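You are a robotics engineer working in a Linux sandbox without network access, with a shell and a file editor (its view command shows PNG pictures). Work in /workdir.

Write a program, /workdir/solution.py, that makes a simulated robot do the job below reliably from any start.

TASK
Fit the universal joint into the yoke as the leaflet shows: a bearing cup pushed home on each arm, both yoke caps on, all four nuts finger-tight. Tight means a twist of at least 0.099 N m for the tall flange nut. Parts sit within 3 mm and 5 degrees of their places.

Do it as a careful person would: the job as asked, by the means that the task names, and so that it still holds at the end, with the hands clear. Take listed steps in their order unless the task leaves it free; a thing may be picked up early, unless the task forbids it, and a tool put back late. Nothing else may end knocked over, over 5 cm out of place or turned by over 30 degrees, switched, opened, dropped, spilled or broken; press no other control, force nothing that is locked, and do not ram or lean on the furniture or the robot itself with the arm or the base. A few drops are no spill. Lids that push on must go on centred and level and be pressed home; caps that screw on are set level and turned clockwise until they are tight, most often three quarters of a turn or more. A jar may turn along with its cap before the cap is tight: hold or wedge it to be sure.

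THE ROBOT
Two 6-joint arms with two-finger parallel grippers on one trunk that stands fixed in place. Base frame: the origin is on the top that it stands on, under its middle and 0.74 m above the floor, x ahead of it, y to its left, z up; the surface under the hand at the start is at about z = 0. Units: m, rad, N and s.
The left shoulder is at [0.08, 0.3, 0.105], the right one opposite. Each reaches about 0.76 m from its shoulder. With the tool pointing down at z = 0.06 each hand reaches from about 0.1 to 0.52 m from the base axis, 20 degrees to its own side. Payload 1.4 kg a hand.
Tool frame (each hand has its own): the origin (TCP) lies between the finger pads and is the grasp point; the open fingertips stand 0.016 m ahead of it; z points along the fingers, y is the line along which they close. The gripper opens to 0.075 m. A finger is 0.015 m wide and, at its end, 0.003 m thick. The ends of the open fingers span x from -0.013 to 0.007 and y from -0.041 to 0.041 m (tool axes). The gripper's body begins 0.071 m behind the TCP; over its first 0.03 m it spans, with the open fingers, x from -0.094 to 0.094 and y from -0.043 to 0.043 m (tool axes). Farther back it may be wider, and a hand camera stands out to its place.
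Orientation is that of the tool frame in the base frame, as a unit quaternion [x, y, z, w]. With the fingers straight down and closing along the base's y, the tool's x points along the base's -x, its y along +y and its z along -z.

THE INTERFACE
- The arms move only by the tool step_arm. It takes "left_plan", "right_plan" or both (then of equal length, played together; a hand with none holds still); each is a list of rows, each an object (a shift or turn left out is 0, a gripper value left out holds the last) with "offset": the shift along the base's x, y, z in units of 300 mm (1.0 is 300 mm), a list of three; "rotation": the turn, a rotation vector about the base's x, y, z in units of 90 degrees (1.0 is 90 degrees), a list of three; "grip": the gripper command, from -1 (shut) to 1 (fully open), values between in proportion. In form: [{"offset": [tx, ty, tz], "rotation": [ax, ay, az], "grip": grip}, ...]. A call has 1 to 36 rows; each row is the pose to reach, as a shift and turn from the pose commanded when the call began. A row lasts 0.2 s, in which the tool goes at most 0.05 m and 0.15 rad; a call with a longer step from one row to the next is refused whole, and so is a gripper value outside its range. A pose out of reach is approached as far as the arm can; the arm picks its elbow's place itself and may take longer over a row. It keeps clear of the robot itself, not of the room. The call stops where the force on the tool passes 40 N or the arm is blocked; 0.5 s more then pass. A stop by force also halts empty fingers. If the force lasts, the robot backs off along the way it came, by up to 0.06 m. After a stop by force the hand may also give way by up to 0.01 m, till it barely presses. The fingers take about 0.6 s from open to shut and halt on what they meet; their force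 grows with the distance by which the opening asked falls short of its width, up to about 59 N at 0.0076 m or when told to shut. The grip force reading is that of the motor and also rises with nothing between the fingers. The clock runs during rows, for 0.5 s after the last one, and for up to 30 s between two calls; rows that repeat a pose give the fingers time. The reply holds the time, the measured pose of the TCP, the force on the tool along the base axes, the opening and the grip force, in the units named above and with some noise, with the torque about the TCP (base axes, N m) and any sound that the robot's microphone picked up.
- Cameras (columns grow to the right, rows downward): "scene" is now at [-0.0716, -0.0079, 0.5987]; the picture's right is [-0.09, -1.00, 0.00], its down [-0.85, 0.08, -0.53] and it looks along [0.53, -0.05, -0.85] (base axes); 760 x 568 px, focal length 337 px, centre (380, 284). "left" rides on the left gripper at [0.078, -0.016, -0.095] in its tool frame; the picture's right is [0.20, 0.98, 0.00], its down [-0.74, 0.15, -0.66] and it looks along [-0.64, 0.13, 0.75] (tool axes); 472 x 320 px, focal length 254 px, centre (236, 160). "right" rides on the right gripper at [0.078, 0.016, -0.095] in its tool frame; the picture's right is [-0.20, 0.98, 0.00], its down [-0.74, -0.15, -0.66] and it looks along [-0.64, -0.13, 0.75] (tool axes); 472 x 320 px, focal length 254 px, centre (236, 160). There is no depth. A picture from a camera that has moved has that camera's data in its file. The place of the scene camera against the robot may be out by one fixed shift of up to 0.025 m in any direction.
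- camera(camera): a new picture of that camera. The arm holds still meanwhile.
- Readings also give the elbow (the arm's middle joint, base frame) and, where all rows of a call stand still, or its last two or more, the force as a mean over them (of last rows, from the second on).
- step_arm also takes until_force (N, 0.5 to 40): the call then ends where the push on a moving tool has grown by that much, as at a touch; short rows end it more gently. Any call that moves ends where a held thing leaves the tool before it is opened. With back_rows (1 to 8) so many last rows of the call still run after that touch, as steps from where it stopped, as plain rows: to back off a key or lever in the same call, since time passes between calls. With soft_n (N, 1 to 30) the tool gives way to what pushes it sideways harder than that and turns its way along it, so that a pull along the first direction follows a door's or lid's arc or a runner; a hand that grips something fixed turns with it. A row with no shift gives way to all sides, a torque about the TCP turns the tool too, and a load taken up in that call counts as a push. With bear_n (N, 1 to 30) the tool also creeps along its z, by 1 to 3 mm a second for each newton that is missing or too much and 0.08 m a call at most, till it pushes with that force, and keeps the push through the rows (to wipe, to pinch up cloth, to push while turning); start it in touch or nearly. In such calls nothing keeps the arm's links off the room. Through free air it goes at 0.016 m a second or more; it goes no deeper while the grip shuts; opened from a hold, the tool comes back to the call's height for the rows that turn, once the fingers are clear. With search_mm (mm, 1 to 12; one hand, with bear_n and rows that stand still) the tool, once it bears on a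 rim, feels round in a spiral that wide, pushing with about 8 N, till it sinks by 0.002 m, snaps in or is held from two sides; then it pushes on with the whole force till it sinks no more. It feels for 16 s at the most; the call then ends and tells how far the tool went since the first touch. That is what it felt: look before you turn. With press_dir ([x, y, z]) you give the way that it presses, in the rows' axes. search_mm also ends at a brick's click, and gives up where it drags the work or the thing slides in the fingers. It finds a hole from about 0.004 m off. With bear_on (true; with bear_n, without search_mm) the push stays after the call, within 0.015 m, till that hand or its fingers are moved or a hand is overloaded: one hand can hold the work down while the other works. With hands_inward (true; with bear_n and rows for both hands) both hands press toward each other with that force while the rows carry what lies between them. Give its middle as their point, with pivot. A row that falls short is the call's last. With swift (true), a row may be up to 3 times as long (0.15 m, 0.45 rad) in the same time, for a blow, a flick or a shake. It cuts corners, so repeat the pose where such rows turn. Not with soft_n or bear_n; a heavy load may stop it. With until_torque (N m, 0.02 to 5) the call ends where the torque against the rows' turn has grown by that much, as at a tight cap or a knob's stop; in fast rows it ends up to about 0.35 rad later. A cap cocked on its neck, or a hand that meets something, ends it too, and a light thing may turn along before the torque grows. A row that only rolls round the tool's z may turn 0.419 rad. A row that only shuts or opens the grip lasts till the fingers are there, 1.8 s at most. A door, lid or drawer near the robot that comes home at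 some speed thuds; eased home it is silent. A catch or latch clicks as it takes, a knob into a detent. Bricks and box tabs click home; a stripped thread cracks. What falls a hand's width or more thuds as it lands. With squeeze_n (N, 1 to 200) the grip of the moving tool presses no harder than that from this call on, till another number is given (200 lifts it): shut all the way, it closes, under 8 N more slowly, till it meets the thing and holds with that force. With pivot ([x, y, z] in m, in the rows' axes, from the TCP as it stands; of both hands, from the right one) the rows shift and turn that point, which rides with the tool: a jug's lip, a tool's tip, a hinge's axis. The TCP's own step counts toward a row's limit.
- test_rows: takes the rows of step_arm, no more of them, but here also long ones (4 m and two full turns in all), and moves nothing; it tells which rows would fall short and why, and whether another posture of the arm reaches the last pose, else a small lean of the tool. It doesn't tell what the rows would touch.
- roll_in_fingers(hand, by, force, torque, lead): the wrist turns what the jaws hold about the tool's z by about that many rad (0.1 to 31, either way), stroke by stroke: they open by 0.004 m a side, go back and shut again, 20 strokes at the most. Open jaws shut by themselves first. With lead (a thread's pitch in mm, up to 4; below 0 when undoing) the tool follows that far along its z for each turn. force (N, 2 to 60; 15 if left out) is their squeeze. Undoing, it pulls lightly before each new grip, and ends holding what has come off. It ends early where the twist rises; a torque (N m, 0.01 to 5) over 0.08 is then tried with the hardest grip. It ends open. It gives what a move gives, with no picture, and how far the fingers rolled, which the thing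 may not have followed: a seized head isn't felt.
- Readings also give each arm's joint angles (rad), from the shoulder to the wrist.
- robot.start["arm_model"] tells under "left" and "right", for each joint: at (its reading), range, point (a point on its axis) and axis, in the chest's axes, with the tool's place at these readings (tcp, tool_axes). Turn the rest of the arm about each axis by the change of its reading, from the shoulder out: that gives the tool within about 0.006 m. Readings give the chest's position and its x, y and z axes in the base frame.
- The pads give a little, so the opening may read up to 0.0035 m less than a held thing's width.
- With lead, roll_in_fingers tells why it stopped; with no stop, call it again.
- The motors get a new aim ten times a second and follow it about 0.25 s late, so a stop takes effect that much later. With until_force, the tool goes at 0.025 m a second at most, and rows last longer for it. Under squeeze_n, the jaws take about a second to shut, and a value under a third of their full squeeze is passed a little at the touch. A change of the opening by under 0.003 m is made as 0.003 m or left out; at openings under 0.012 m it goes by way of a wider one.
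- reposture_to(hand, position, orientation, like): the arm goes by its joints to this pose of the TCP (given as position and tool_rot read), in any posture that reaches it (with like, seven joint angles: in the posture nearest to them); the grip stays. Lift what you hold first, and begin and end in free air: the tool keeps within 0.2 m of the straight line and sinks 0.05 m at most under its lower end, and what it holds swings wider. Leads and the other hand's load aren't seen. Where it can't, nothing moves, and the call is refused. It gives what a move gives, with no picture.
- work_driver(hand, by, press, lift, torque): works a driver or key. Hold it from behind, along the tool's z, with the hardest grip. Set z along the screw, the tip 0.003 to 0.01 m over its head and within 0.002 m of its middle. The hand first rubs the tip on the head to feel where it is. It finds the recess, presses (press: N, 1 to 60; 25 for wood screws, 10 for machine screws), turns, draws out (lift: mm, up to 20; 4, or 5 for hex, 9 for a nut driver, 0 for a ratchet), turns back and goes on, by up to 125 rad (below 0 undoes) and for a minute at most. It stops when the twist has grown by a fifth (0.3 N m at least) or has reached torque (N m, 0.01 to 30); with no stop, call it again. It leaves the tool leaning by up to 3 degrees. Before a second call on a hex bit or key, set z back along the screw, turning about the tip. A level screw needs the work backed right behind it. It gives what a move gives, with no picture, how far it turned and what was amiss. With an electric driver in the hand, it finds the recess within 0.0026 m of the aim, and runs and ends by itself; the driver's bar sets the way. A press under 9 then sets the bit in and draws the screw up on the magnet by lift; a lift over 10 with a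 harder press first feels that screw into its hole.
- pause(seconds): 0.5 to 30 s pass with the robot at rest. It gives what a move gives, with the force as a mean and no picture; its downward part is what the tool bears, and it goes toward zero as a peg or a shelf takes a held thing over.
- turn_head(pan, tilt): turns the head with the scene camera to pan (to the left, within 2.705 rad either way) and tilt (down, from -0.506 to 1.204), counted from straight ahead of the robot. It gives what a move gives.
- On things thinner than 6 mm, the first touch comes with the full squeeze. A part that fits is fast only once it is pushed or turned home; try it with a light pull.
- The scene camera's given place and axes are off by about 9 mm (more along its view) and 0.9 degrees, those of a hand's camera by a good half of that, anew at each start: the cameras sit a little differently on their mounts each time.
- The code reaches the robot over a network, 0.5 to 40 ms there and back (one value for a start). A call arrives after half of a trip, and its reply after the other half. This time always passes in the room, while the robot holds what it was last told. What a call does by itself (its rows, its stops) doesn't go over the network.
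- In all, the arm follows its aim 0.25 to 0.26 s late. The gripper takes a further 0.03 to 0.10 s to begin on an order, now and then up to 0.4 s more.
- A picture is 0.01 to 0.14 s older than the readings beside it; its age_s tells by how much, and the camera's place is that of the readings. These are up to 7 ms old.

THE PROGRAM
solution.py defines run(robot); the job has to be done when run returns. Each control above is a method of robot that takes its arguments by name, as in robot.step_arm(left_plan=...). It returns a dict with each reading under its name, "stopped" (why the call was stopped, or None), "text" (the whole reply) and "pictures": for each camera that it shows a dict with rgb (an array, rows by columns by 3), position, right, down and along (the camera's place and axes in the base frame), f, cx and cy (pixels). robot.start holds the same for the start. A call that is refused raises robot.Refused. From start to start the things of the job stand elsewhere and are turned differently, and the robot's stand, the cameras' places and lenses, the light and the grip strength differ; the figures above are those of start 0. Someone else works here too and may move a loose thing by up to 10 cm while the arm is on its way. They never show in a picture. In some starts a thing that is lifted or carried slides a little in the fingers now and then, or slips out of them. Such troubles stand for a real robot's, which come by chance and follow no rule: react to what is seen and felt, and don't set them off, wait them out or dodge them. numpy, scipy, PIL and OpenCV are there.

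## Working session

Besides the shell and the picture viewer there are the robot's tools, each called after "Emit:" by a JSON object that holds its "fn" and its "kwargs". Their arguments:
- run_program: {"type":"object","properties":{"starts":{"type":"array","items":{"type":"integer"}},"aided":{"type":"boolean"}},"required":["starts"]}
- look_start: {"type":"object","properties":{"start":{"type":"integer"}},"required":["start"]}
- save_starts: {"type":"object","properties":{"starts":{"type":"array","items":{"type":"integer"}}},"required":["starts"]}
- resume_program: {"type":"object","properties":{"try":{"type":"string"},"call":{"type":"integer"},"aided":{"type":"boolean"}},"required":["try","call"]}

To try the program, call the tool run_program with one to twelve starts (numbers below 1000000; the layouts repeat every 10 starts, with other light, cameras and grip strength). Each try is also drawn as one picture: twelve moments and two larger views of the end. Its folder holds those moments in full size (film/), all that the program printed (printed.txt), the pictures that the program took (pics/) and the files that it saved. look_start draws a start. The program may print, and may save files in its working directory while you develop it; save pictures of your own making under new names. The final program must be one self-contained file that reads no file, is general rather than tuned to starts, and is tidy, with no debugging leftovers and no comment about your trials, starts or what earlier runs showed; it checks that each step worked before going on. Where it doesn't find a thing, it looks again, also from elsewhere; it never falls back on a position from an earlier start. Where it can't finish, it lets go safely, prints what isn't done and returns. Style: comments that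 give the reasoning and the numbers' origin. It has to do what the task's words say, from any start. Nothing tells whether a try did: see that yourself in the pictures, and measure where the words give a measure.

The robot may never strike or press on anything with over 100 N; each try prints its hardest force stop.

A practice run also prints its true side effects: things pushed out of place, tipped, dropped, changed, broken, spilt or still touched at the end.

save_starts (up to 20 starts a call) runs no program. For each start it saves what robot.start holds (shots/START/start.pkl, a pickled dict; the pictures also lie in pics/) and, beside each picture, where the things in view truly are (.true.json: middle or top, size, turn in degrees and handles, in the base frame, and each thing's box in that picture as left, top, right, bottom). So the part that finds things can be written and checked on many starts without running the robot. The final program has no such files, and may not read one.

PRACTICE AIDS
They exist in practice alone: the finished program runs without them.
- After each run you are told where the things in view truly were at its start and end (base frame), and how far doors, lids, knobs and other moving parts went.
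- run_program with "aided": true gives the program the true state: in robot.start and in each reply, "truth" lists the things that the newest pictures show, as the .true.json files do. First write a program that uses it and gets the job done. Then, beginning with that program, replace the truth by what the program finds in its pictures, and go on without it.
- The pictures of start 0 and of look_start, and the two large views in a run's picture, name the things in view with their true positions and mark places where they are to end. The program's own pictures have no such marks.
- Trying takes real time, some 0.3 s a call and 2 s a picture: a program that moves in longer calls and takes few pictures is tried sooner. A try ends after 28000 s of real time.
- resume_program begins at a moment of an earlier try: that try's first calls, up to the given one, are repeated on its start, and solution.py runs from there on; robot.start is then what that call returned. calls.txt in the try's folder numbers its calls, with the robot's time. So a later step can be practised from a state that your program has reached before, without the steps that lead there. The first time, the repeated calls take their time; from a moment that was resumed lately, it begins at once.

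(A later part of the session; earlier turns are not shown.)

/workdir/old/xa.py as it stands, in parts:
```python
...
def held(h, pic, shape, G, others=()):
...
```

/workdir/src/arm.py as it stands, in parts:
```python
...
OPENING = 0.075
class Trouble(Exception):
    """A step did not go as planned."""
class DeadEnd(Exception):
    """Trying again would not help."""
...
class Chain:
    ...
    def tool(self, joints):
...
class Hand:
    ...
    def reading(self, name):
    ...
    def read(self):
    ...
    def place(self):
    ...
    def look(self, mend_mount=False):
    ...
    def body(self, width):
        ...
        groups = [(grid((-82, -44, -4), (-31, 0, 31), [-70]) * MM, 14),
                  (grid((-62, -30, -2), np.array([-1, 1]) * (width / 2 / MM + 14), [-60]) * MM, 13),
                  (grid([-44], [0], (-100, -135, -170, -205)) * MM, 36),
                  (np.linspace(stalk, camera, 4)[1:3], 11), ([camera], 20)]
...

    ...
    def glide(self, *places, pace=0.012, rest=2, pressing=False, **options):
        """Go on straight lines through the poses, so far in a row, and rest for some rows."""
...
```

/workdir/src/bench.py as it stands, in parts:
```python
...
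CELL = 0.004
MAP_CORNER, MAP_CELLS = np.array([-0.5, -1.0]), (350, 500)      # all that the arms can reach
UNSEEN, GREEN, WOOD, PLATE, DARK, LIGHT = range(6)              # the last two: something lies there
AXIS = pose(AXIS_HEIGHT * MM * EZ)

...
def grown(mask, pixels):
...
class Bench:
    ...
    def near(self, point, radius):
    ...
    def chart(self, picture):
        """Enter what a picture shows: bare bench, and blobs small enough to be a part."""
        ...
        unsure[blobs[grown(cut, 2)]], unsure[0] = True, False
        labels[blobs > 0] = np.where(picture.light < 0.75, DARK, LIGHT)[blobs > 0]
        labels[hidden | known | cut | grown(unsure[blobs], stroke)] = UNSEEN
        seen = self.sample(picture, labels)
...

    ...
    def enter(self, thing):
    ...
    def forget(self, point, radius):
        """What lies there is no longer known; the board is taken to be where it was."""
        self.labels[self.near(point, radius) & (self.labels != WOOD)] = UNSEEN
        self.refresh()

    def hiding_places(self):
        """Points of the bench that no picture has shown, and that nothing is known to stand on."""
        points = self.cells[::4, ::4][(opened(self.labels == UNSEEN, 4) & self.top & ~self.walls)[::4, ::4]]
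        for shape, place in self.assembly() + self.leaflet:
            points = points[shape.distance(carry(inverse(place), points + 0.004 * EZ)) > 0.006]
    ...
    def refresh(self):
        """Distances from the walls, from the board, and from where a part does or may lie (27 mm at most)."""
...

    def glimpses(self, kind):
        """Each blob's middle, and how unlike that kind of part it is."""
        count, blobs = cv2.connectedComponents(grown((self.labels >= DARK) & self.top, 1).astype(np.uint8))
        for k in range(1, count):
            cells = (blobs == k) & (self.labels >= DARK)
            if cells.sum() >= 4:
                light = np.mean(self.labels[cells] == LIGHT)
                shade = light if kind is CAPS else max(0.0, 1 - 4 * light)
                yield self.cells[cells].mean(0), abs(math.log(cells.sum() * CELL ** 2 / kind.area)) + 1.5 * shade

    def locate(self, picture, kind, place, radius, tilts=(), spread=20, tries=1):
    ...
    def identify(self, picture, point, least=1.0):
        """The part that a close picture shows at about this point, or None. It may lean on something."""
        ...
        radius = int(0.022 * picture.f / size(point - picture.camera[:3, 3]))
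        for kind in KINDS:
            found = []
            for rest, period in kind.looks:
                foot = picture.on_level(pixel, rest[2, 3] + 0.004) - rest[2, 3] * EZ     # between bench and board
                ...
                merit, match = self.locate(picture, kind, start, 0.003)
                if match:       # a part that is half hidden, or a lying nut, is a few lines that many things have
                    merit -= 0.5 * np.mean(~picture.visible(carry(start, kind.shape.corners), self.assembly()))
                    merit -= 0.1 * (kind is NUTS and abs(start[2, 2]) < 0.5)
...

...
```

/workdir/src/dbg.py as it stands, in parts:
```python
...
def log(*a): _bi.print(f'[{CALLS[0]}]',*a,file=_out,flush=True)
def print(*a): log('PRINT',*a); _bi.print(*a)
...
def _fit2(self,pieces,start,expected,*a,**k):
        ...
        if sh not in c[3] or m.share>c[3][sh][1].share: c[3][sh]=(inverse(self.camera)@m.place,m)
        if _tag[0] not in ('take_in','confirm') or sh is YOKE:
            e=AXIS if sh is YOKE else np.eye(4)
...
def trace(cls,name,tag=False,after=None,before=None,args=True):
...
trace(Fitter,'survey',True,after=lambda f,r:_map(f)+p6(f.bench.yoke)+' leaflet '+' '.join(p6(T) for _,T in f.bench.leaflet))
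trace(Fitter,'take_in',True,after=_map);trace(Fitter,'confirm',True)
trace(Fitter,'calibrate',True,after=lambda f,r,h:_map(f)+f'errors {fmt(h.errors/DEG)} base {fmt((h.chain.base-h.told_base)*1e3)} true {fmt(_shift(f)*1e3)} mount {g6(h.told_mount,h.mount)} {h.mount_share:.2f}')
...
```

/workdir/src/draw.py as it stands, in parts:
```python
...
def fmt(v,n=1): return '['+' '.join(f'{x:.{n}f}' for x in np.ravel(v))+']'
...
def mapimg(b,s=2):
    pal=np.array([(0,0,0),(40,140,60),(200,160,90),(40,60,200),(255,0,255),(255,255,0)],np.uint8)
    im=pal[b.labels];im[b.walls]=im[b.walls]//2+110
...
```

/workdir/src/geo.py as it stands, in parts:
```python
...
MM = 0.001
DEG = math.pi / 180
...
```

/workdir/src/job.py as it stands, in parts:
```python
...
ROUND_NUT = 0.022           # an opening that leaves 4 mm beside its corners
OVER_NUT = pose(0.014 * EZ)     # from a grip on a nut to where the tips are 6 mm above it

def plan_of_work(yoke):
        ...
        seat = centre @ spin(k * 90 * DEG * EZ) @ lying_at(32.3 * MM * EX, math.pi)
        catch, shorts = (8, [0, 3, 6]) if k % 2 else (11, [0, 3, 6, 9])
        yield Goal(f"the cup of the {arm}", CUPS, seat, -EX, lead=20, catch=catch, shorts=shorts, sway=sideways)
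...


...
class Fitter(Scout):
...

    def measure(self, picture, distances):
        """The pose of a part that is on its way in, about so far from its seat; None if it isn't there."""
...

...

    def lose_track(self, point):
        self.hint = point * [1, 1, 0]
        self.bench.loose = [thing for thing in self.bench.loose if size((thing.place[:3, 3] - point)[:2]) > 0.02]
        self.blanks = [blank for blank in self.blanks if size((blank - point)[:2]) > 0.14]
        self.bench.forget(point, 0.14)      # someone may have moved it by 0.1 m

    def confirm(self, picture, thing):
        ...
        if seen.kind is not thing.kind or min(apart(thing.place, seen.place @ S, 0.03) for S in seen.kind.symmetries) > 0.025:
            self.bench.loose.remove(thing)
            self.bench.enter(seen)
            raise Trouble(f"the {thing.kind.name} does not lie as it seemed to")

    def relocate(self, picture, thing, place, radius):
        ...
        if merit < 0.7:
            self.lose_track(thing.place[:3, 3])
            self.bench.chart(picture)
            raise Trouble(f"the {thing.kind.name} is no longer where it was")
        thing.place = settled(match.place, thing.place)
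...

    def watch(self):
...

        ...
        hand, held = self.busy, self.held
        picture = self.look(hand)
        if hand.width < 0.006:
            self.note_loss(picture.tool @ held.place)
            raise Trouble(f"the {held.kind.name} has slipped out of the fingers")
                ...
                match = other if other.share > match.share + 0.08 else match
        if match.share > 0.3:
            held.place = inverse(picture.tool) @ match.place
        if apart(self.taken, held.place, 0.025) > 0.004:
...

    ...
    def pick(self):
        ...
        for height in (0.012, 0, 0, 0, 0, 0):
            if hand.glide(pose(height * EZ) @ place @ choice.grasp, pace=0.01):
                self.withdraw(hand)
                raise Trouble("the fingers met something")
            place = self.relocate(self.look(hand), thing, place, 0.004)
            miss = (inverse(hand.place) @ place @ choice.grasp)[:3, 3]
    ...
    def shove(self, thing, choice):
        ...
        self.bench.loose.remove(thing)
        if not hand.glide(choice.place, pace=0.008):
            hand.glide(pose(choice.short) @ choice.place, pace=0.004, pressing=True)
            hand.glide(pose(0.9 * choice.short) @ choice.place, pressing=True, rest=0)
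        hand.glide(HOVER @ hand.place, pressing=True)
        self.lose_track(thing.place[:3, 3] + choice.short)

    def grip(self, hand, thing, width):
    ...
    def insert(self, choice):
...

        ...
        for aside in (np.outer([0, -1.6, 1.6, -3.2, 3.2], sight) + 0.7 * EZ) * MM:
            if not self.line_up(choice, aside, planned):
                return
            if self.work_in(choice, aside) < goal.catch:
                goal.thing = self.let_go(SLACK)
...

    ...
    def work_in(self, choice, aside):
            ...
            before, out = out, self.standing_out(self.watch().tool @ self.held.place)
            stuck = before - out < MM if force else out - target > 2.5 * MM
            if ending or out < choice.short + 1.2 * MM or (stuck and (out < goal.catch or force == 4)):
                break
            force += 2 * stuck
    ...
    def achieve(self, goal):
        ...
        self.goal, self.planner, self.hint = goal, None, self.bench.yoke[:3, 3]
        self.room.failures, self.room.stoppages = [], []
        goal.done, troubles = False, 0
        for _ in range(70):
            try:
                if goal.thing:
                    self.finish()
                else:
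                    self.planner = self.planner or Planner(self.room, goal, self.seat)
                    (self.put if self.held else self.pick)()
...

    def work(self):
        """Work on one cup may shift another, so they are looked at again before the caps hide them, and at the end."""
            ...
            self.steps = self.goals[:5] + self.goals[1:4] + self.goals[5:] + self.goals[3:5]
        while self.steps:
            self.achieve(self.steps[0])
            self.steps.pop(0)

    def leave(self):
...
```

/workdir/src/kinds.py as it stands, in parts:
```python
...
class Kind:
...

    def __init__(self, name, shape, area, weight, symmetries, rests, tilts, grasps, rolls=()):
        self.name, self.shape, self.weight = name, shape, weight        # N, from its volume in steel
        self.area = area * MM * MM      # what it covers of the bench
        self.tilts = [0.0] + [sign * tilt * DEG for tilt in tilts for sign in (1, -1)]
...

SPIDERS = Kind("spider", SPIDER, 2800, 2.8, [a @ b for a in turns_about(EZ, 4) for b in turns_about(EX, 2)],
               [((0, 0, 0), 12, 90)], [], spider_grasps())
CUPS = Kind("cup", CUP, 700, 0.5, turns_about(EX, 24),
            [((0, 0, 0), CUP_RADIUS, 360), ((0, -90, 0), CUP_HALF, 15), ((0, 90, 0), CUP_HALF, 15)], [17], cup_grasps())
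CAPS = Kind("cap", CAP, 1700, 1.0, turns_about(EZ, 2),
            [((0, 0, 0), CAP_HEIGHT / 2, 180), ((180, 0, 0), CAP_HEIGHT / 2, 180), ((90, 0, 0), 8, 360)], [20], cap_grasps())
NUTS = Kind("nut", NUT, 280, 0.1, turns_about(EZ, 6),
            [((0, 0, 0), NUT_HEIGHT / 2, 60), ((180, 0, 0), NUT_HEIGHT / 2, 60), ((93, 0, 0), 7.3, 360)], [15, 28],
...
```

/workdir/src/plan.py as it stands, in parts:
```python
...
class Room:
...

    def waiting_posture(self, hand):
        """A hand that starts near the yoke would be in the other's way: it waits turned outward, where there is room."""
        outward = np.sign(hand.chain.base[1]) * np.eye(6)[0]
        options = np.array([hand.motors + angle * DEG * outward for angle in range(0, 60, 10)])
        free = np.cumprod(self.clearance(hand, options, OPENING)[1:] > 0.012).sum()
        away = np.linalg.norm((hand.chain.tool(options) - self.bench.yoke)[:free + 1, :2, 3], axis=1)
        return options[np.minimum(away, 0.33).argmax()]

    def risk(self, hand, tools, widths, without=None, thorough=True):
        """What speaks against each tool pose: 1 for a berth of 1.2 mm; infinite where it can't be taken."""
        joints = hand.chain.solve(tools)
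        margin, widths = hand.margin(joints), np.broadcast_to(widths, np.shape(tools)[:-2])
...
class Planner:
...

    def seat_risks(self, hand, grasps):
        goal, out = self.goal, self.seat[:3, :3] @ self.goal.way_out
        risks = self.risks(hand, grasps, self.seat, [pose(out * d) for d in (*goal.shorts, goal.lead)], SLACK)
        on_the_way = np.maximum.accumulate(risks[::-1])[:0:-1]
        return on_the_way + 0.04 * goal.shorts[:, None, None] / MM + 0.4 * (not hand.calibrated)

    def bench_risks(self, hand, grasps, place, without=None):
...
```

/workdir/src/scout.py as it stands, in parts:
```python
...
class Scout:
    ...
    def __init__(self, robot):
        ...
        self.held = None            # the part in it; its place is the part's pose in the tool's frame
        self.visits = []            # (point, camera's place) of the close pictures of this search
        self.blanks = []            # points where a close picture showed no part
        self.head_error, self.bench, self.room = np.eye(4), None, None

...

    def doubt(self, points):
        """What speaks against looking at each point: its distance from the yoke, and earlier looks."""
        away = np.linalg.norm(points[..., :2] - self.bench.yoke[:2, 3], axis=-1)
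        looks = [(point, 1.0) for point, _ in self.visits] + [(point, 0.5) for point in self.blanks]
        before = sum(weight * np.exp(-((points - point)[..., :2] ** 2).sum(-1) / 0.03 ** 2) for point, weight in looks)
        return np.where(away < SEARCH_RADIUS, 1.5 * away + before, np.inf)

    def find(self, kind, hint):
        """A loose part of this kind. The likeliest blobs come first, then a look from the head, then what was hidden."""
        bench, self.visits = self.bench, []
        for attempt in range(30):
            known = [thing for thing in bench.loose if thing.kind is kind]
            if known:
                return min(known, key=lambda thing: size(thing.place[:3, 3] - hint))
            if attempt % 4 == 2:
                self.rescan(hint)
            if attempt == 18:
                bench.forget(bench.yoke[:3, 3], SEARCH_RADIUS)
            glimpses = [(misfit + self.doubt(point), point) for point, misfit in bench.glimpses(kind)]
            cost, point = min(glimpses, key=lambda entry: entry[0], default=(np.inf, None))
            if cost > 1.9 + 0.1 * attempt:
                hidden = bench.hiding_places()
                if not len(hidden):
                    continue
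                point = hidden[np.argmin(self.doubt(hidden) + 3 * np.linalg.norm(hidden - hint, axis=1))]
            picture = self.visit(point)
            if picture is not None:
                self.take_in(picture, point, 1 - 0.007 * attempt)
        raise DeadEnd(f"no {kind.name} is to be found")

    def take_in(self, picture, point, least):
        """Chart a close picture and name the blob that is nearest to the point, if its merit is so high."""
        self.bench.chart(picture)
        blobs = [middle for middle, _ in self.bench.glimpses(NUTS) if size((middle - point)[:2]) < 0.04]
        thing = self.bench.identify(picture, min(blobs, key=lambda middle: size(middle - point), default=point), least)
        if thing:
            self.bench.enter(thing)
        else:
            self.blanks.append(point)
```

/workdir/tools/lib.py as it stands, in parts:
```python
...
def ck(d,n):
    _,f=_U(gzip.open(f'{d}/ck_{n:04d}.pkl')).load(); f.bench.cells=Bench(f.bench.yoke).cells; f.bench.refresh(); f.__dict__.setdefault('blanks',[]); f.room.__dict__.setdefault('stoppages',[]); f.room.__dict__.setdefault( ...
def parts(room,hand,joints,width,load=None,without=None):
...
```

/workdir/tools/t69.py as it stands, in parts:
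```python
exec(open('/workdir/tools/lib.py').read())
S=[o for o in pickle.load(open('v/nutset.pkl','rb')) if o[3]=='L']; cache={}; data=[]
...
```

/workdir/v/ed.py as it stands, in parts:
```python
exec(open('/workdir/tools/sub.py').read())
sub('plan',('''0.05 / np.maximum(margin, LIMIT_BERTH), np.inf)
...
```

```bash
cd /workdir && cp -r src old/src040b && cat > /tmp/e1.py <<'EOF'
exec(open('/workdir/tools/sub.py').read())
sub('arm',('''                  (grid((-62, -30, -2), np.array([-1, 1]) * (width / 2 / MM + 14), [-60]) * MM, 13),
''','''                  (grid([-90], (-38, 0, 38), [-59]) * MM, 6.5),
                  (grid((-62, -30, -2), np.array([-1, 1]) * (width / 2 / MM + 14), [-60]) * MM, 13),
'''))
sub('kinds',
('''    def __init__(self, name, shape, area, weight, symmetries, rests, tilts, grasps, rolls=()):
        self.name, self.shape, self.weight = name, shape, weight        # N, from its volume in steel
''','''    def __init__(self, name, count, shape, area, weight, symmetries, rests, tilts, grasps, rolls=()):
        self.name, self.count, self.shape = name, count, shape
        self.weight = weight            # N, from its volume in steel
'''),
('Kind("spider", SPIDER','Kind("spider", 1, SPIDER'),('Kind("cup", CUP','Kind("cup", 4, CUP'),('Kind("cap", CAP','Kind("cap", 2, CAP'),('Kind("nut", NUT','Kind("nut", 4, NUT'))
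sub('bench',
('''UNSEEN, GREEN, WOOD, PLATE, DARK, LIGHT = range(6)              # the last two: something lies there
''','''UNSEEN, GREEN, WOOD, PLATE, DARK, LIGHT, STAIN = range(7)       # the last three: a blob, of metal or not
'''),
('''        labels[blobs > 0] = np.where(picture.light < 0.75, DARK, LIGHT)[blobs > 0]
''','''        # Of a nut, the smallest part, some 20 square mm at least show as plain grey.
        metal = np.bincount(blobs.ravel(), (picture.like("grey") > 0.5).ravel()) * (depths / picture.f) ** 2 > 10 * MM * MM
        labels[blobs > 0] = np.where(metal[blobs], np.where(picture.light < 0.75, DARK, LIGHT), STAIN)[blobs > 0]
'''),
('''    def glimpses(self, kind):
        """Each blob's middle, and how unlike that kind of part it is."""
        count, blobs = cv2.connectedComponents(grown((self.labels >= DARK) & self.top, 1).astype(np.uint8))
        for k in range(1, count):
            cells = (blobs == k) & (self.labels >= DARK)
            if cells.sum() >= 4:
                light = np.mean(self.labels[cells] == LIGHT)
                shade = light if kind is CAPS else max(0.0, 1 - 4 * light)
                yield self.cells[cells].mean(0), abs(math.log(cells.sum() * CELL ** 2 / kind.area)) + 1.5 * shade
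''','''    def blobs(self):
        """Each blob's middle, and the labels of its cells."""
        count, blobs = cv2.connectedComponents(grown((self.labels >= DARK) & self.top, 1).astype(np.uint8))
        for k in range(1, count):
            cells = (blobs == k) & (self.labels >= DARK)
            if cells.sum() >= 4:
                yield self.cells[cells].mean(0), self.labels[cells]

    def glimpses(self, kind):
        """Each blob's middle, and how unlike that kind of part it is in size and shade."""
        for middle, labels in self.blobs():
            light = np.mean(labels == LIGHT)
            shade = 1.6 if (labels == STAIN).all() else light if kind is CAPS else max(0.0, 1 - 4 * light)
            yield middle, abs(math.log(len(labels) * CELL ** 2 / kind.area)) + 1.5 * shade
'''),
('''        for kind in KINDS:
            found = []
''','''        for kind in (kind for kind in KINDS if sum(thing.kind is kind for thing in self.fitted) < kind.count):
            found = []
'''),
('''                if match:       # a part that is half hidden, or a lying nut, is a few lines that many things have
                    merit -=''','''                if match and YOKE.distance(carry(inverse(self.yoke), match.place[None, :3, 3]))[0] > 3 * MM:    # no bolt head
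                    # A part that is half hidden, or a lying nut, is a few lines that many things have.
                    merit -='''))
sub('draw',('(255,255,0)],np.uint8)','(255,255,0),(255,120,120)],np.uint8)'))
between('plan','    def waiting_posture(self, hand):','    def risk(self, hand','''    def waiting_posture(self, hand):
        """A hand waits out of the other's way, and so far from all things that it comes and goes without brushing them."""
        turns = grid(np.arange(-20, 60, 10) * np.sign(hand.chain.base[1]), (0, -12, -24), (0, -12, -24), [0], [0], [0]) * DEG
        ways = hand.motors + np.linspace(0, 1, 8)[:, None, None] * turns
        clear, margin = self.clearance(hand, ways, OPENING).reshape(8, -1), hand.margin(ways)
        free = (clear.min(0) >= np.minimum(clear[0], 0.02)) & (margin[-1] >= np.minimum(margin[0], 0.15))
        away = np.linalg.norm((hand.chain.tool(ways[-1]) - self.bench.yoke)[:, :2, 3], axis=1)
        merits = np.minimum(away, 0.33) + 3 * np.minimum(clear[-1], 0.04) - 0.05 * np.linalg.norm(turns, axis=1)
        return ways[-1, np.where(free, merits, -np.inf).argmax()]

''')
sub('plan',
('''    def seat_risks(self, hand, grasps):
        goal, out''','''    def seat_risks(self, hand, grasps):
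        """A cup that the camera sees square from the side shows its distance only to 4 mm: too roughly to go on its arm."""
        goal, out'''),
('''        return on_the_way + 0.04 * goal.shorts[:, None, None] / MM + 0.4 * (not hand.calibrated)
''','''        side_on = np.exp(-(grasps.poses[:, :1, :3] @ SIGHT / 0.25) ** 2) * (self.kind is CUPS)
        return on_the_way + 0.04 * goal.shorts[:, None, None] / MM + 5 * side_on + 0.4 * (not hand.calibrated)
'''))
sub('scout',
('''        self.visits = []            # (point, camera's place) of the close pictures of this search
        self.blanks = []            # points where a close picture showed no part
''','''        self.visits = []            # (point, camera's place) of the latest close pictures
        self.searched = []          # points that were searched from close by
'''))
between('scout','    def doubt(self, points):',None,'''    def doubt(self, points):
        """What speaks against looking at each point: its distance from the yoke, and earlier looks."""
        away = np.linalg.norm(points[..., :2] - self.bench.yoke[:2, 3], axis=-1)
        before = sum(np.exp(-((points - point)[..., :2] ** 2).sum(-1) / 0.03 ** 2) for point in self.searched)
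        return np.where(away < SEARCH_RADIUS, 1.5 * away + before, np.inf)

    def find(self, kind, hint):
        """A loose part of this kind. The likeliest blobs come first, then a look from the head, then what was hidden."""
        bench = self.bench
        for attempt in range(40):
            known = [thing for thing in bench.loose if thing.kind is kind]
            if known:
                return min(known, key=lambda thing: size(thing.place[:3, 3] - hint))
            if attempt % 4 == 2:
                self.rescan(hint)
            if attempt == 20:
                self.forget(bench.yoke[:3, 3], SEARCH_RADIUS)
            glimpses = [(misfit + self.doubt(point), point) for point, misfit in bench.glimpses(kind)]
            cost, point = min(glimpses, key=lambda entry: entry[0], default=(np.inf, None))
            if cost > 1.9 + 0.1 * attempt:
                hidden = bench.hiding_places()
                for a, b, radius in self.room.frame(self.hands[0]):
                    hidden = hidden[segment_distance(hidden, a, b) > radius]
                if not len(hidden):
                    continue
                point = hidden[np.argmin(self.doubt(hidden) + 3 * np.linalg.norm(hidden - hint, axis=1))]
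            self.inspect(point, kind, 1 - 0.005 * attempt)
        raise DeadEnd(f"no {kind.name} is to be found")

    def inspect(self, point, kind, least=1.0):
        """Chart a close picture and name the blob that is nearest to the point, if its merit is so high.

        A nut has few edges and gets little merit. It is sought last, when any small blob of metal is likely to be one.
        """
        self.searched.append(point)
        try:
            picture = self.visit(point)
        except Trouble as trouble:
            return print(f"Looking for a {kind.name}: {trouble}.")
        if picture is None:
            return
        self.bench.chart(picture)
        blobs = [blob for blob in self.bench.blobs() if size((blob[0] - point)[:2]) < 0.04]
        middle, labels = min(blobs, key=lambda blob: size(blob[0] - point), default=(point, STAIN))
        thing = self.bench.identify(picture, middle, least - 0.2 * (kind is NUTS and np.any(labels != STAIN)))
        if thing:
            self.bench.enter(thing)

    def forget(self, point, radius):
        self.searched = [other for other in self.searched if size((other - point)[:2]) > radius]
        self.bench.forget(point, radius)
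''')
sub('bench',('''        self.labels[self.near(point, radius) & (self.labels != WOOD)] = UNSEEN
        self.refresh()
''','''        self.labels[self.near(point, radius) & (self.labels != WOOD)] = UNSEEN
        dropped = [thing for thing in self.loose if size((thing.place[:3, 3] - point)[:2]) < radius + thing.kind.shape.reach]
        for thing in dropped:
            self.labels[self.near(thing.place[:3, 3], thing.kind.shape.reach)] = UNSEEN
            self.loose.remove(thing)
        self.refresh()
'''))
sub('job',
('''    def lose_track(self, point):
        self.hint = point * [1, 1, 0]
        self.bench.loose = [thing for thing in self.bench.loose if size((thing.place[:3, 3] - point)[:2]) > 0.02]
        self.blanks = [blank for blank in self.blanks if size((blank - point)[:2]) > 0.14]
        self.bench.forget(point, 0.14)      # someone may have moved it by 0.1 m
''','''    def lose_track(self, point, radius=0.14):
        """Someone may have moved a part by 0.1 m, or it may have rolled."""
        self.hint = point * [1, 1, 0]
        self.forget(point, radius)
'''),
('''        if match.share > 0.3:
            held.place =''','''        if held.kind is NUTS and match.share < 0.8:     # one that lay on its side may have its flange at the other end
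            start = nudged(match.place, np.r_[0, 0, 0, math.pi * axes[:, 1]])
            other = picture.fit(pieces, start, start, firmness, others)
            match = other if other.share > max(0.8, match.share + 0.15) else match
        if match.share > 0.3:
            held.place ='''),
('''            self.lose_track(thing.place[:3, 3])
            raise Trouble(f"there is no way to take the {thing.kind.name}")
''','''            self.bench.loose.remove(thing)
            self.inspect(thing.place[:3, 3], thing.kind)        # from another side more of its surroundings may show
            raise Trouble(f"there is no way to take the {thing.kind.name}")
'''),
('''            if hand.glide(pose(height * EZ) @ place @ choice.grasp, pace=0.01):
                self.withdraw(hand)
                raise Trouble("the fingers met something")
''','''            if hand.glide(pose(height * EZ) @ place @ choice.grasp, pace=0.01) or hand.reading("ft_force")[2] > BEARING:
                self.withdraw(hand)
                raise Trouble("the hand met something")
'''),
('''        if not hand.glide(choice.place, pace=0.008):
            hand.glide(pose(choice.short) @ choice.place, pace=0.004, pressing=True)
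            hand.glide(pose(0.9 * choice.short) @ choice.place, pressing=True, rest=0)
        hand.glide(HOVER @ hand.place, pressing=True)
        self.lose_track(thing.place[:3, 3] + choice.short)
''','''        self.lose_track(thing.place[:3, 3] + choice.short / 2, SHOVE)
        ending = (hand.glide(choice.place, pace=0.008) or hand.glide(pose(choice.short) @ choice.place, pace=0.004, pressing=True)
                  or hand.glide(pose(0.9 * choice.short) @ choice.place, pressing=True, rest=0))
        hand.glide(HOVER @ hand.place, pressing=True)
        if ending:
            raise Trouble(ending)
        self.inspect(thing.place[:3, 3] + choice.short, thing.kind)
'''),
('''        self.look(hand)
        self.bench.loose.remove(thing)
        self.lose_track''','''        self.look(hand)
        self.lose_track'''),
('''OVER_NUT = pose''','''BEARING = 10                # N upward that tell of a touch; the joints' friction gives 3 that way
OVER_NUT = pose'''),
('(11, [0, 3, 6, 9])','(10, [0, 3, 6, 9])'),
('''            stuck = before - out < MM if force else out - target > 2.5 * MM
            if ending or out < choice.short + 1.2 * MM or (stuck and (out < goal.catch or force == 4)):
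''','''            stuck = before - out < MM or (not force and out - target > 2.5 * MM)
            if ending or out < min(choice.short + 1.2 * MM, goal.catch - 0.8 * MM) or (stuck and (out < goal.catch or force == 4)):
'''),
('''            if not self.line_up(choice, aside, planned):
                return
''','''            if self.spider_is_askew():
                self.misfits = 2
                raise Trouble("the spider has turned aside")
            if not self.line_up(choice, aside, planned):
                return
'''),
('''    def measure(self, picture, distances):''','''    def spider_is_askew(self):
        """Till a cup holds it, a push on its arm may turn it. At 3.5 degrees the arm's chamfer misses a cup in the saddle."""
        spider = self.goals[0]
        return self.goal.kind is CUPS and len(self.bench.fitted) == 1 and abs(gap(spider.seat, spider.thing.place)[5]) > 3.5 * DEG

    def measure(self, picture, distances):'''),
('''        self.room.failures, self.room.stoppages = [], []
        goal.done, troubles = False, 0
        for _ in range(70):
            try:
                if goal.thing:
                    self.finish()
                else:
''','''        self.room.failures, self.room.stoppages, self.visits = [], [], []
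        goal.done, troubles = False, 0
        for _ in range(70):
            try:
                if goal.thing:
                    self.finish()
                elif self.spider_is_askew() and not self.held:
                    return self.take_back(self.goals[0])
                else:
'''),
('''    def work(self):''','''    def take_back(self, goal):
        """Count a fitted part as loose, so that it is taken and set anew."""
        self.bench.fitted.remove(goal.thing)
        self.bench.enter(goal.thing)
        goal.thing, goal.done = None, False
        self.steps.insert(0, goal)

    def work(self):'''),
('''        while self.steps:
            self.achieve(self.steps[0])
            self.steps.pop(0)
''','''        for _ in range(len(self.steps) + 8):
            if self.steps:
                self.achieve(self.steps[0])
                self.steps = self.steps[self.steps[0].done:]
'''))
sub('dbg',("f.__dict__.setdefault('blanks',[])","f.__dict__.setdefault('searched',[])"),("trace(Fitter,'take_in',True,after=_map)","trace(Fitter,'inspect',True,after=_map)"),("('take_in','confirm')","('inspect','confirm')"))
s=open('/workdir/tools/lib.py').read().replace("setdefault('blanks',[])","setdefault('searched',[])");open('/workdir/tools/lib.py','w').write(s)
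EOF
python3 /tmp/e1.py && cat tools/x.sh && cat tools/sub.py && sed -n 1,190p src/geo.py | grep -n "def \|^class" && grep -n "def distance" -A16 src/geo.py
```

```text
#!/bin/bash
# x.sh [until] [checkpoint] -> development build ; x.sh final -> clean build
cd /workdir; M="src/geo.py src/parts.py src/vision.py src/kinds.py src/arm.py src/bench.py src/plan.py src/scout.py src/job.py"
if [ "$1" = final ]; then tools/mk.sh $M; exit; fi
echo -e "\nUNTIL=${1:-99};RESUME='${2:+/workdir/$2}'" > v/cfg.py
tools/mk.sh $M src/draw.py v/cfg.py src/dbg.py $3
def sub(path,*pairs):
    s=open('/workdir/src/'+path+'.py').read()
    for a,b in pairs:
        assert s.count(a)==1,(path,a,s.count(a))
        s=s.replace(a,b)
    open('/workdir/src/'+path+'.py','w').write(s)
def between(path,start,end,new):
    s=open('/workdir/src/'+path+'.py').read(); assert s.count(start)==1,(start,s.count(start))
    a=s.index(start); b=s.index(end,a+1) if end else len(s)
    open('/workdir/src/'+path+'.py','w').write(s[:a]+new+s[b:])
20:def turn(vector):
24:def turn_vector(matrix):
28:def pose(place=(0, 0, 0), axes=None):
36:def spin(vector):
40:def lying_at(place, yaw):
44:def inverse(T):
48:def carry(T, points):
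52:def carry_each(poses, points):
56:def gap(A, B):
61:def nudged(T, step):
66:def size(vector):
70:def unit(vectors):
75:def wrap(angle, period=2 * math.pi):
79:def heading(vector):
83:def circle(centre, axis, radius, count, arc=(0, 360)):
90:def grid(*axes):
94:def segment_distance(points, a, b):
99:def belief(shift_mm, turn_deg, axes=np.eye(3)):
108:class Shape:
111:    def __init__(self):
119:    def _edge(self, points, tangents, weight, radius=0.0):
126:    def line(self, a, b, count, weight=1.0, radius=0.0):
130:    def ring(self, centre, axis, radius, count, weight=1.0, arc=(0, 360)):
134:    def flanks(self, a, b, radius, count, weight=1.0):
139:    def paint(self, colour, spots):
144:    def solid(self, corners):
152:    def block(self, xs, ys, zs):
155:    def rod(self, a, b, radius, end_radius=None, sides=12):
159:    def outline(self, eye):
167:    def hides(self, eye, points, margin):
179:    def distance(self, points):
179:    def distance(self, points):
180-        """A lower bound of each point's distance from the part, below 0 inside it."""
181-        points = np.ascontiguousarray(points.T, np.float32)
182-        nearest = np.full(points.shape[1], np.inf, np.float32)
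183-        for corners, planes in self.pieces:
184-            low, high = (limit.astype(np.float32)[:, None] for limit in (corners.min(0), corners.max(0)))
185-            distance = np.sqrt((np.maximum(np.maximum(low - points, points - high), 0) ** 2).sum(0))
186-            close = np.flatnonzero(distance <= np.maximum(nearest, 0))       # only there do the faces matter
187-            faces = (planes[:, :3].astype(np.float32) @ points[:, close] + planes[:, 3:].astype(np.float32)).max(0)
188-            distance[close] = np.where(distance[close] > 0, np.maximum(distance[close], faces), faces)
189-            nearest = np.minimum(nearest, distance)
190-        return nearest
```

```bash
cd /workdir && cat tools/fake.py tools/env.py; ls tools | tr '\n' ' '; ls shots/21 shots/21/pics; ls runs/039_start21/pics | head -12
```

```text
# smoke test: an ideal robot with stale pictures
exec(open('/workdir/tools/lib.py').read())
def fake(f,d,n):
    sh=handpic(d,n).meta['shot']
    class F:
        Refused=KeyError
        def camera(s,camera): return dict(pictures={camera:sh})
        def step_arm(s,**k):
            out=dict(stopped=None,text='')
            for h in f.hands:
                rows=k.get(h.side+'_plan')
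                if rows:
                    T0=h.read; last=T0; mx=np.zeros(2)
                    for r in rows:
                        T=nudged(T0,np.r_[np.array(r['offset'])*0.3,np.array(r['rotation'])*math.pi/2]); g=gap(last,T); mx=np.maximum(mx,[size(g[:3]),size(g[3:])]); last=T
                    q=h.chain.solve(T); ja=np.array(h.reading('joint angles')); ja[MOVING]=q*h.chain.signs+UPRIGHT
                    w=max((r['grip']+1)/2*OPENING,s.stop)
                    out.update({h.side+'_position':T[:3,3]-h.chain.base+h.told_base,h.side+'_tool_rot':Rotation.from_matrix(T[:3,:3]).as_quat(),h.side+'_joint angles':ja,h.side+'_grip_width':w})
                    print('   rows',len(rows),mx.round(3),{a:b for a,b in k.items() if 'plan' not in a},p6(h.place))
            return out
    f.link.robot=F(); f.link.robot.stop=0; return f.link.robot
import sys,pickle,json,time,glob;sys.path.insert(0,'/workdir/tools')
from sheet import sheet
import os
for _m in ('geo','parts','vision','kinds','arm','bench','plan','scout','job','draw'):
    if os.path.exists(f'/workdir/src/{_m}.py'): exec(compile(open(f'/workdir/src/{_m}.py').read(),f'/workdir/src/{_m}.py','exec'))
np.set_printoptions(linewidth=200,suppress=True)
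around.py ba.py c1.py crop.py ds.py env.py f1.py f2.py fake.py lg.sh lib.py mk.sh p1.py raw.py sets.py sheet.py sub.py t1.py t10.py t11.py t12.py t13.py t14.py t15.py t16.py t17.py t18.py t19.py t2.py t20.py t21.py t22.py t23.py t24.py t25.py t26.py t27.py t28.py t29.py t3.py t30.py t31.py t4.py t40.py t41.py t42.py t43.py t44.py t45.py t46.py t5.py t50.py t51.py t52.py t53.py t54.py t55.py t56.py t6.py t60.py t61.py t62.py t63.py t64.py t65.py t66.py t67.py t68.py t69.py t7.py t70.py t71.py t8.py t9.py tri.py x.sh y1.py y2.py shots/21:
pics
start.pkl

shots/21/pics:
000_left.json
000_left.png
000_left.true.json
000_right.json
000_right.png
000_right.true.json
000_scene.json
000_scene.png
000_scene.true.json
000_left.json
000_left.png
000_right.json
000_right.png
000_scene.json
000_scene.png
002_scene.json
002_scene.png
004_scene.json
004_scene.png
008_left.json
008_left.png
```

```bash
cd /workdir && cat > tools/t72.py <<'EOF'
# survey on the saved head pictures of a run: waiting postures
exec(open('/workdir/tools/lib.py').read())
for r in sys.argv[1:]:
    d=rundir(r); n=int(r.split('_')[1]); st=pickle.load(open(f'shots/{n}/start.pkl','rb'))
    class R:
        Refused=KeyError; start=st; k=0
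        def turn_head(s,**k): return {}
        def camera(s,camera): s.k+=2; return dict(pictures={'scene':shot(d,s.k,'scene')})
        def step_arm(s,**k): return dict(stopped=None,text='')
    f=Fitter(R()); t=time.time(); f.survey()
    for h in f.hands:
        c=[f.room.clearance(h,q,0.075)[0]*1e3 for q in (h.motors,h.home)]
        print(r,h.side,fmt(h.motors/DEG,0),'turn',fmt((h.home-h.motors)[:3]/DEG,0),fmt(h.chain.tool(h.home)[:3,3]*1e3,0),'clear',fmt(c,0),'away %.2f'%size((h.chain.tool(h.home)-f.bench.yoke)[:2,3]))
    print('   blobs',[(fmt(m[:2]*1e3,0),len(l),'S' if (l==STAIN).all() else '') for m,l in f.bench.blobs()],'%.1fs'%(time.time()-t))
    cv2.imwrite(f'v/map{n}.png',mapimg(f.bench)[0:660,50:950,::-1])
EOF
python3 tools/t72.py 39_20 39_21 39_23 39_25 35_16 35_12 33_19 33_14
```

```text
39_20 right [0 25 73 82 -0 1] turn [-20 0 -12] [417 -427 179] clear [88 111] away 0.35
39_20 left [-0 -9 73 87 0 -1] turn [-10 0 0] [303 254 295] clear [27 41] away 0.39
   blobs [('[175 152]', 86, ''), ('[163 -150]', 13, ''), ('[218 83]', 89, ''), ('[251 -329]', 11, 'S'), ('[287 1]', 187, ''), ('[290 -268]', 23, 'S'), ('[299 -187]', 8, ''), ('[317 -135]', 19, ''), ('[338 -392]', 6, ''), ('[352 -283]', 33, 'S'), ('[382 -53]', 12, ''), ('[394 -304]', 18, 'S'), ('[397 -334]', 5, 'S'), ('[412 -239]', 10, ''), ('[428 326]', 19, ''), ('[439 -336]', 18, ''), ('[859 -210]', 103, '')] 3.8s
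39_21 right [0 25 73 83 -0 0] turn [-20 0 -12] [415 -426 179] clear [89 113] away 0.36
39_21 left [-11 4 99 77 0 -11] turn [-20 -12 0] [256 168 179] clear [-16 46] away 0.30
   blobs [('[96 -180]', 74, ''), ('[106 -9]', 78, ''), ('[173 -223]', 13, ''), ('[205 32]', 169, ''), ('[270 -228]', 6, 'S'), ('[282 -203]', 8, 'S'), ('[293 -417]', 20, ''), ('[308 200]', 9, 'S'), ('[341 -182]', 48, ''), ('[413 -253]', 41, ''), ('[395 254]', 20, ''), ('[585 -283]', 7, ''), ('[692 -608]', 18, ''), ('[795 -272]', 19, ''), ('[839 -225]', 33, '')] 3.0s
39_23 right [0 25 73 82 -0 0] turn [-30 0 -12] [390 -487 179] clear [89 110] away 0.33
39_23 left [-10 -10 74 87 2 -11] turn [-10 0 0] [287 201 295] clear [4 24] away 0.41
   blobs [('[-45 306]', 5, ''), ('[20 142]', 62, ''), ('[200 -62]', 17, ''), ('[295 -94]', 82, ''), ('[271 120]', 12, 'S'), ('[354 -314]', 4, 'S'), ('[379 -188]', 15, ''), ('[389 -355]', 8, 'S'), ('[410 256]', 19, ''), ('[422 -368]', 4, 'S'), ('[496 -442]', 13, 'S'), ('[533 -327]', 12, ''), ('[817 -312]', 10, '')] 3.0s
39_25 right [0 25 73 82 -0 -0] turn [-10 0 0] [395 -357 131] clear [67 101] away 0.33
39_25 left [-0 25 73 83 0 -0] turn [0 0 0] [396 297 132] clear [91 91] away 0.38
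   blobs [('[138 -255]', 17, ''), ('[154 -112]', 19, ''), ('[208 -656]', 129, ''), ('[215 -826]', 26, ''), ('[238 -937]', 272, 'S'), ('[243 -726]', 28, ''), ('[240 -236]', 8, ''), ('[282 -854]', 320, ''), ('[302 190]', 162, ''), ('[297 -642]', 74, 'S'), ('[295 -373]', 6, 'S'), ('[286 -224]', 17, ''), ('[299 -338]', 22, ''), ('[294 -282]', 20, ''), ('[290 -10]', 4, 'S'), ('[303 -399]', 15, ''), ('[348 -156]', 18, ''), ('[417 -66]', 93, '')] 3.5s
35_16 right [-59 1 102 77 0 -59] turn [0 0 0] [158 -539 131] clear [88 88] away 0.34
35_16 left [-0 25 72 83 0 -1] turn [-20 -12 -12] [391 176 253] clear [-36 36] away 0.42
   blobs [('[-52 -485]', 16, ''), ('[57 107]', 70, ''), ('[93 -116]', 74, ''), ('[181 -973]', 19, ''), ('[219 -966]', 35, ''), ('[250 -369]', 13, ''), ('[293 -384]', 27, ''), ('[299 -557]', 30, ''), ('[297 -499]', 24, ''), ('[295 -443]', 25, ''), ('[297 -298]', 16, ''), ('[333 -30]', 163, ''), ('[335 -242]', 20, ''), ('[386 332]', 4, ''), ('[558 -710]', 44, '')] 3.0s
35_12 right [0 25 73 82 -0 0] turn [-20 0 0] [379 -414 131] clear [9 79] away 0.35
35_12 left [-0 25 72 83 0 -0] turn [0 0 0] [397 297 133] clear [51 51] away 0.40
   blobs [('[131 169]', 77, ''), ('[141 14]', 142, ''), ('[118 -252]', 6, 'S'), ('[228 -685]', 129, ''), ('[214 -367]', 11, ''), ('[219 -326]', 15, ''), ('[222 -272]', 19, ''), ('[266 -965]', 240, 'S'), ('[243 -861]', 21, ''), ('[244 -189]', 14, ''), ('[266 -755]', 25, 'S'), ('[266 -369]', 17, ''), ('[307 -887]', 296, ''), ('[298 -40]', 5, 'S'), ('[319 -678]', 98, 'S'), ('[344 57]', 71, ''), ('[346 -96]', 20, '')] 2.9s
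33_19 right [0 25 73 83 -0 0] turn [-30 0 -12] [388 -486 180] clear [66 106] away 0.34
33_19 left [-0 25 73 82 0 -1] turn [-10 0 0] [393 239 133] clear [0 51] away 0.42
   blobs [('[120 -187]', 17, ''), ('[175 151]', 79, ''), ('[189 -224]', 17, ''), ('[228 -774]', 142, ''), ('[241 -955]', 22, ''), ('[267 -851]', 21, 'S'), ('[297 -974]', 208, ''), ('[309 -318]', 9, ''), ('[322 -769]', 78, 'S'), ('[319 -444]', 13, ''), ('[317 -388]', 8, ''), ('[352 -63]', 168, ''), ('[335 -501]', 14, ''), ('[339 -244]', 17, ''), ('[402 26]', 85, '')] 2.8s
33_14 right [0 25 73 82 -0 0] turn [-10 -12 0] [381 -354 197] clear [9 76] away 0.34
33_14 left [-0 25 76 79 0 -1] turn [0 0 0] [400 297 117] clear [50 50] away 0.36
   blobs [('[137 -428]', 14, ''), ('[150 -45]', 16, ''), ('[167 186]', 159, ''), ('[214 88]', 76, ''), ('[227 -634]', 126, ''), ('[269 -913]', 282, 'S'), ('[243 -802]', 11, ''), ('[257 -350]', 7, 'S'), ('[266 -708]', 25, ''), ('[265 -376]', 11, ''), ('[265 -313]', 23, ''), ('[266 -258]', 22, ''), ('[266 -200]', 19, ''), ('[306 -824]', 233, ''), ('[317 -630]', 96, 'S'), ('[323 -774]', 7, 'S'), ('[352 -194]', 18, ''), ('[378 5]', 19, ''), ('[404 270]', 108, '')] 2.9s
```

```bash
cd /workdir && python3 - <<'EOF'
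exec(open('/workdir/tools/sub.py').read())
sub('bench',('''        # Of a nut, the smallest part, some 20 square mm at least show as plain grey.
        metal = np.bincount(blobs.ravel(), (picture.like("grey") > 0.5).ravel()) * (depths / picture.f) ** 2 > 10 * MM * MM
''','''        # From close by even a nut shows some 20 square mm of plain grey; from afar its colour runs with the bench's.
        grey = np.bincount(blobs.ravel(), (picture.like("grey") > 0.5).ravel()) * (depths / picture.f) ** 2
        metal = (grey > 10 * MM * MM) | (depths > 0.35)
'''))
EOF
cat > tools/t73.py <<'EOF'
# which true loose parts get charted as stains in hand pictures
exec(open('/workdir/tools/lib.py').read())
import re,collections
LAY={0:(0.225,-0.12),1:(0.225,-0.12),2:(0.274,-0.095),3:(0.227,-0.193),4:(0.275,-0.045),5:(0.275,-0.045),6:(0.225,-0.195),9:(0.275,-0.145)}
C=collections.Counter()
for r in sys.argv[1:]:
    d=rundir(r); log=open(d+'/log.txt').read(); cks=sorted(int(p[-8:-4]) for p in glob.glob(d+'/ck_*'))
    for n in [int(x) for x in re.findall(r'\[(\d+)\] > take_in',log)]:
        f=ck(d,max(c for c in cks if c<=n)); b=f.bench; b.labels[:]=0; b.loose=[]; p=handpic(d,n); b.chart(p); sh=np.r_[b.yoke[:2,3]-LAY[int(r[-1])],0]
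        for m,l in b.blobs():
            ts=[t for t in p.meta['truth'] if size((t['centre']+sh-m)[:2])<0.025 and t['name'].split()[-1] in('cup','nut','cap','spider')]
            C[(ts[0]['name'].split()[-1] if ts else 'none','S' if (l==STAIN).all() else 'M')]+=1
print(sorted(C.items()))
EOF
python3 tools/t73.py 39_20 39_21 39_23 39_25
```

```text
[(('cap', 'M'), 16), (('cup', 'M'), 28), (('cup', 'S'), 16), (('none', 'M'), 52), (('none', 'S'), 150), (('nut', 'M'), 80), (('spider', 'M'), 4), (('spider', 'S'), 1)]
```

```bash
cd /workdir && python3 - <<'EOF'
exec(open('/workdir/tools/sub.py').read())
sub('bench',('''            shade = 1.6 if (labels == STAIN).all() else light if kind is CAPS else max(0.0, 1 - 4 * light)
''','''            shade = light if kind is CAPS else max(0.0, 1 - 4 * light)
            if (labels == STAIN).all():
                shade = 0.3 if kind is CUPS else 1.6        # a cup may mirror the board all over
'''))
EOF
ls runs/039_start20/ck_* | head -12; cat tools/t14.py; tools/x.sh 2 runs/039_start20/ck_0159.pkl; ls -la solution.py
```

```text
runs/039_start20/ck_0005.pkl
runs/039_start20/ck_0031.pkl
runs/039_start20/ck_0049.pkl
runs/039_start20/ck_0053.pkl
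runs/039_start20/ck_0066.pkl
runs/039_start20/ck_0156.pkl
runs/039_start20/ck_0236.pkl
runs/039_start20/ck_0245.pkl
runs/039_start20/ck_0262.pkl
runs/039_start20/ck_0273.pkl
runs/039_start20/ck_0293.pkl
runs/039_start20/ck_0303.pkl
# offline planner test with true places
exec(open('/workdir/tools/env.py').read())
class R:
    Refused=KeyError
    def step_arm(s,**k): return dict(stopped=None,text='')
def true_thing(x,sh):
    k={k.name:k for k in KINDS}.get(x['name'].split()[-1])
    if k is None or 'leaflet' in x['name']: return None
    c=np.array(x['centre'])+np.r_[sh,0]
    T=lying_at(c,x['yaw']*DEG)
    if k is CUPS: T=T@spin(math.pi/2*EZ)
    if k is NUTS and x['tilt']>45: T=T@spin(-math.pi/2*EX)
    return Thing(k,T)
def setup(n):
  st=pickle.load(open(f'shots/{n}/start.pkl','rb')); r=R(); r.start=st; f=Fitter(r)
  f.head_picture=lambda pan: Picture(st['pictures']['scene'])
  f.survey(); b=f.bench; f.goals=list(plan_of_work(b.yoke))
  tr=json.load(open(glob.glob(f'shots/{n}/pics/*scene*.true.json')[0]))['things']
  sh=b.yoke[:2,3]-pickle.load(open('v/lay.pkl','rb'))[n%10][:2,3]
  b.labels[(b.labels==UNSEEN)&b.top]=GREEN
  for x in tr:
    t=true_thing(x,sh)
    if t: b.enter(t)
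  b.labels[b.labels>=DARK]=GREEN;b.refresh()
  for h in f.hands: h.calibrated=True; h.chain.base=h.told_base+np.r_[sh,0]
  return f
def desc(T): 
    z=T[:3,2]; return f'{fmt(T[:3,3]*1e3,0)} lean {math.acos(-0.999999*z[2])/DEG:.0f}'
if __name__=='__main__':
 for n in eval(sys.argv[1]):
  f=setup(n); b=f.bench; print('== start',n)
  for g in f.goals:
    known=[t for t in b.loose if t.kind is g.kind]
    if not known: print(g.name,'none'); g.thing=Thing(g.kind,g.seat); b.fitted.append(g.thing); continue
    thing=min(known,key=lambda t:size(t.place[:3,3]-b.yoke[:3,3]))
    t=time.time(); f.goal=g; P=Planner(f.room,g,f.seat); txt=f'{g.name[4:]:28s} {fmt(thing.place[:3,3]*1e3,0)} direct '+fmt([P.direct[h].min() for h in f.hands])
    for k in range(5):
        c=P.pick(thing)
        if not np.isfinite(c.cost): txt+=' NO PICK'; b.loose.remove(thing); break
        txt+=f' | {c.hand.side[0]} {c.cost:.1f} w{c.width*1e3:.0f} lean{math.acos(-0.999999*(thing.place@c.grasp)[2,2])/DEG:.0f}'
        b.loose.remove(thing)
        d=P.put(c.hand,c.grasp,c.width,False)
        if not np.isfinite(d.cost): txt+=' NO PUT'; break
        if d.short is not None: txt+=f' seat {d.cost:.1f} short {d.short*1e3:.0f} lean{math.acos(-0.999999*(g.seat@d.place@c.grasp)[2,2])/DEG:.0f}'; break
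        thing=Thing(g.kind,g.kind.at_rest(d.place)); txt+=f' stop {d.cost:.1f} {fmt(thing.place[:3,3]*1e3,0)}'; b.loose.append(thing)
    g.thing=Thing(g.kind,g.seat); b.fitted.append(g.thing)
    if g.kind is NUTS: txt+=' strokes '+' '.join(f'{s.cost:.1f}/{(s.short or 0)/DEG:.0f}' for s in (f.stroke(h) for h in f.hands))
    print(txt,f'{time.time()-t:.1f}s',flush=True)
-rw-r--r-- 1 agent agent 141341 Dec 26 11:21 solution.py
```

```bash
cd /workdir && (python3 tools/t14.py 'range(10)' > v/t14.txt 2>&1 &) ; tools/x.sh 3 runs/039_start20/ck_0156.pkl
```

```text
(no output)
```

Emit:
{"fn": "resume_program", "kwargs": {"try": "039_start20", "call": 156, "aided": true}}

```text
start 20: the program ran to its end; ended at 699 s after 140 calls; force stops 1, the hardest at 40 N; side effects: none; picture: runs/040_start20/film.png
truly, at the start (base frame, m): new joint spider middle [0.285, 0.007, 0.012], turned 167.0 degrees; bearing cup middle [0.314, -0.264, 0.022], turned -36.0 degrees; bearing cup middle [0.36, -0.296, 0.022], turned -36.0 degrees; bearing cup middle [0.405, -0.329, 0.022], turned -36.0 degrees; bearing cup middle [0.45, -0.362, 0.022], turned -36.0 degrees; yoke cap middle [0.217, 0.09, 0.01], turned -96.0 degrees; yoke cap middle [0.175, 0.16, 0.01], turned 166.0 degrees; tall flange nut middle [0.385, -0.044, 0.007], turned 90.0 degrees; tall flange nut middle [0.409, -0.232, 0.007], turned 94.0 degrees; tall flange nut middle [0.159, -0.143, 0.007], turned 134.0 degrees; tall flange nut middle [0.328, -0.377, 0.015], turned 149.0 degrees; joint parts board middle [0.364, -0.339, 0.008], turned -36.0 degrees; scrap tray middle [0.555, -0.449, 0.015], turned -45.0 degrees; universal joint leaflet middle [0.463, 0.071, 0.133], turned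 -46.0 degrees; new float middle [0.619, -0.569, 0.01], turned -45.0 degrees; brown float middle [0.682, -0.506, 0.01], turned -45.0 degrees
truly, at the end (base frame, m): new joint spider middle [0.225, -0.119, 0.066], turned -143.0 degrees; bearing cup middle [0.26, -0.061, 0.013], turned -142.0 degrees; bearing cup middle [0.359, -0.296, 0.022], turned -36.0 degrees; bearing cup middle [0.405, -0.329, 0.022], turned -36.0 degrees; bearing cup middle [0.45, -0.361, 0.022], turned -36.0 degrees; yoke cap middle [0.217, 0.09, 0.01], turned -96.0 degrees; yoke cap middle [0.175, 0.16, 0.01], turned 166.0 degrees; tall flange nut middle [0.385, -0.044, 0.007], turned 90.0 degrees; tall flange nut middle [0.409, -0.232, 0.007], turned 94.0 degrees; tall flange nut middle [0.159, -0.143, 0.007], turned 134.0 degrees; tall flange nut middle [0.328, -0.377, 0.015], turned 149.0 degrees; joint parts board middle [0.363, -0.339, 0.008], turned -36.0 degrees; scrap tray middle [0.555, -0.449, 0.015], turned -45.0 degrees; new float middle [0.619, -0.569, 0.01], turned -45.0 degrees; universal joint leaflet middle [0.463, 0.071, 0.133], turned -46.0 degrees; brown float middle [0.682, -0.506, 0.01], turned -45.0 degrees
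Working on the cup of the first saddle: the spider has turned aside.
Working on the spider: there is no way to take the spider.
Working on the spider: there is no way to take the spider.
Looking for a spider: out of reach.
Looking for a spider: stopped in row 17 (left hand): the force on the tool passed its limit at 40 N (the readings are from after the stop); the commanded pose is now the measured one.
Stopped: no spider is to be found.
Not done: the spider, the cup of the first saddle, the cup of the second saddle, the cup of the first free arm, the cup of the second free arm, the first cap, the second cap, the first nut, the second nut, the third nut, the fourth nut.
```

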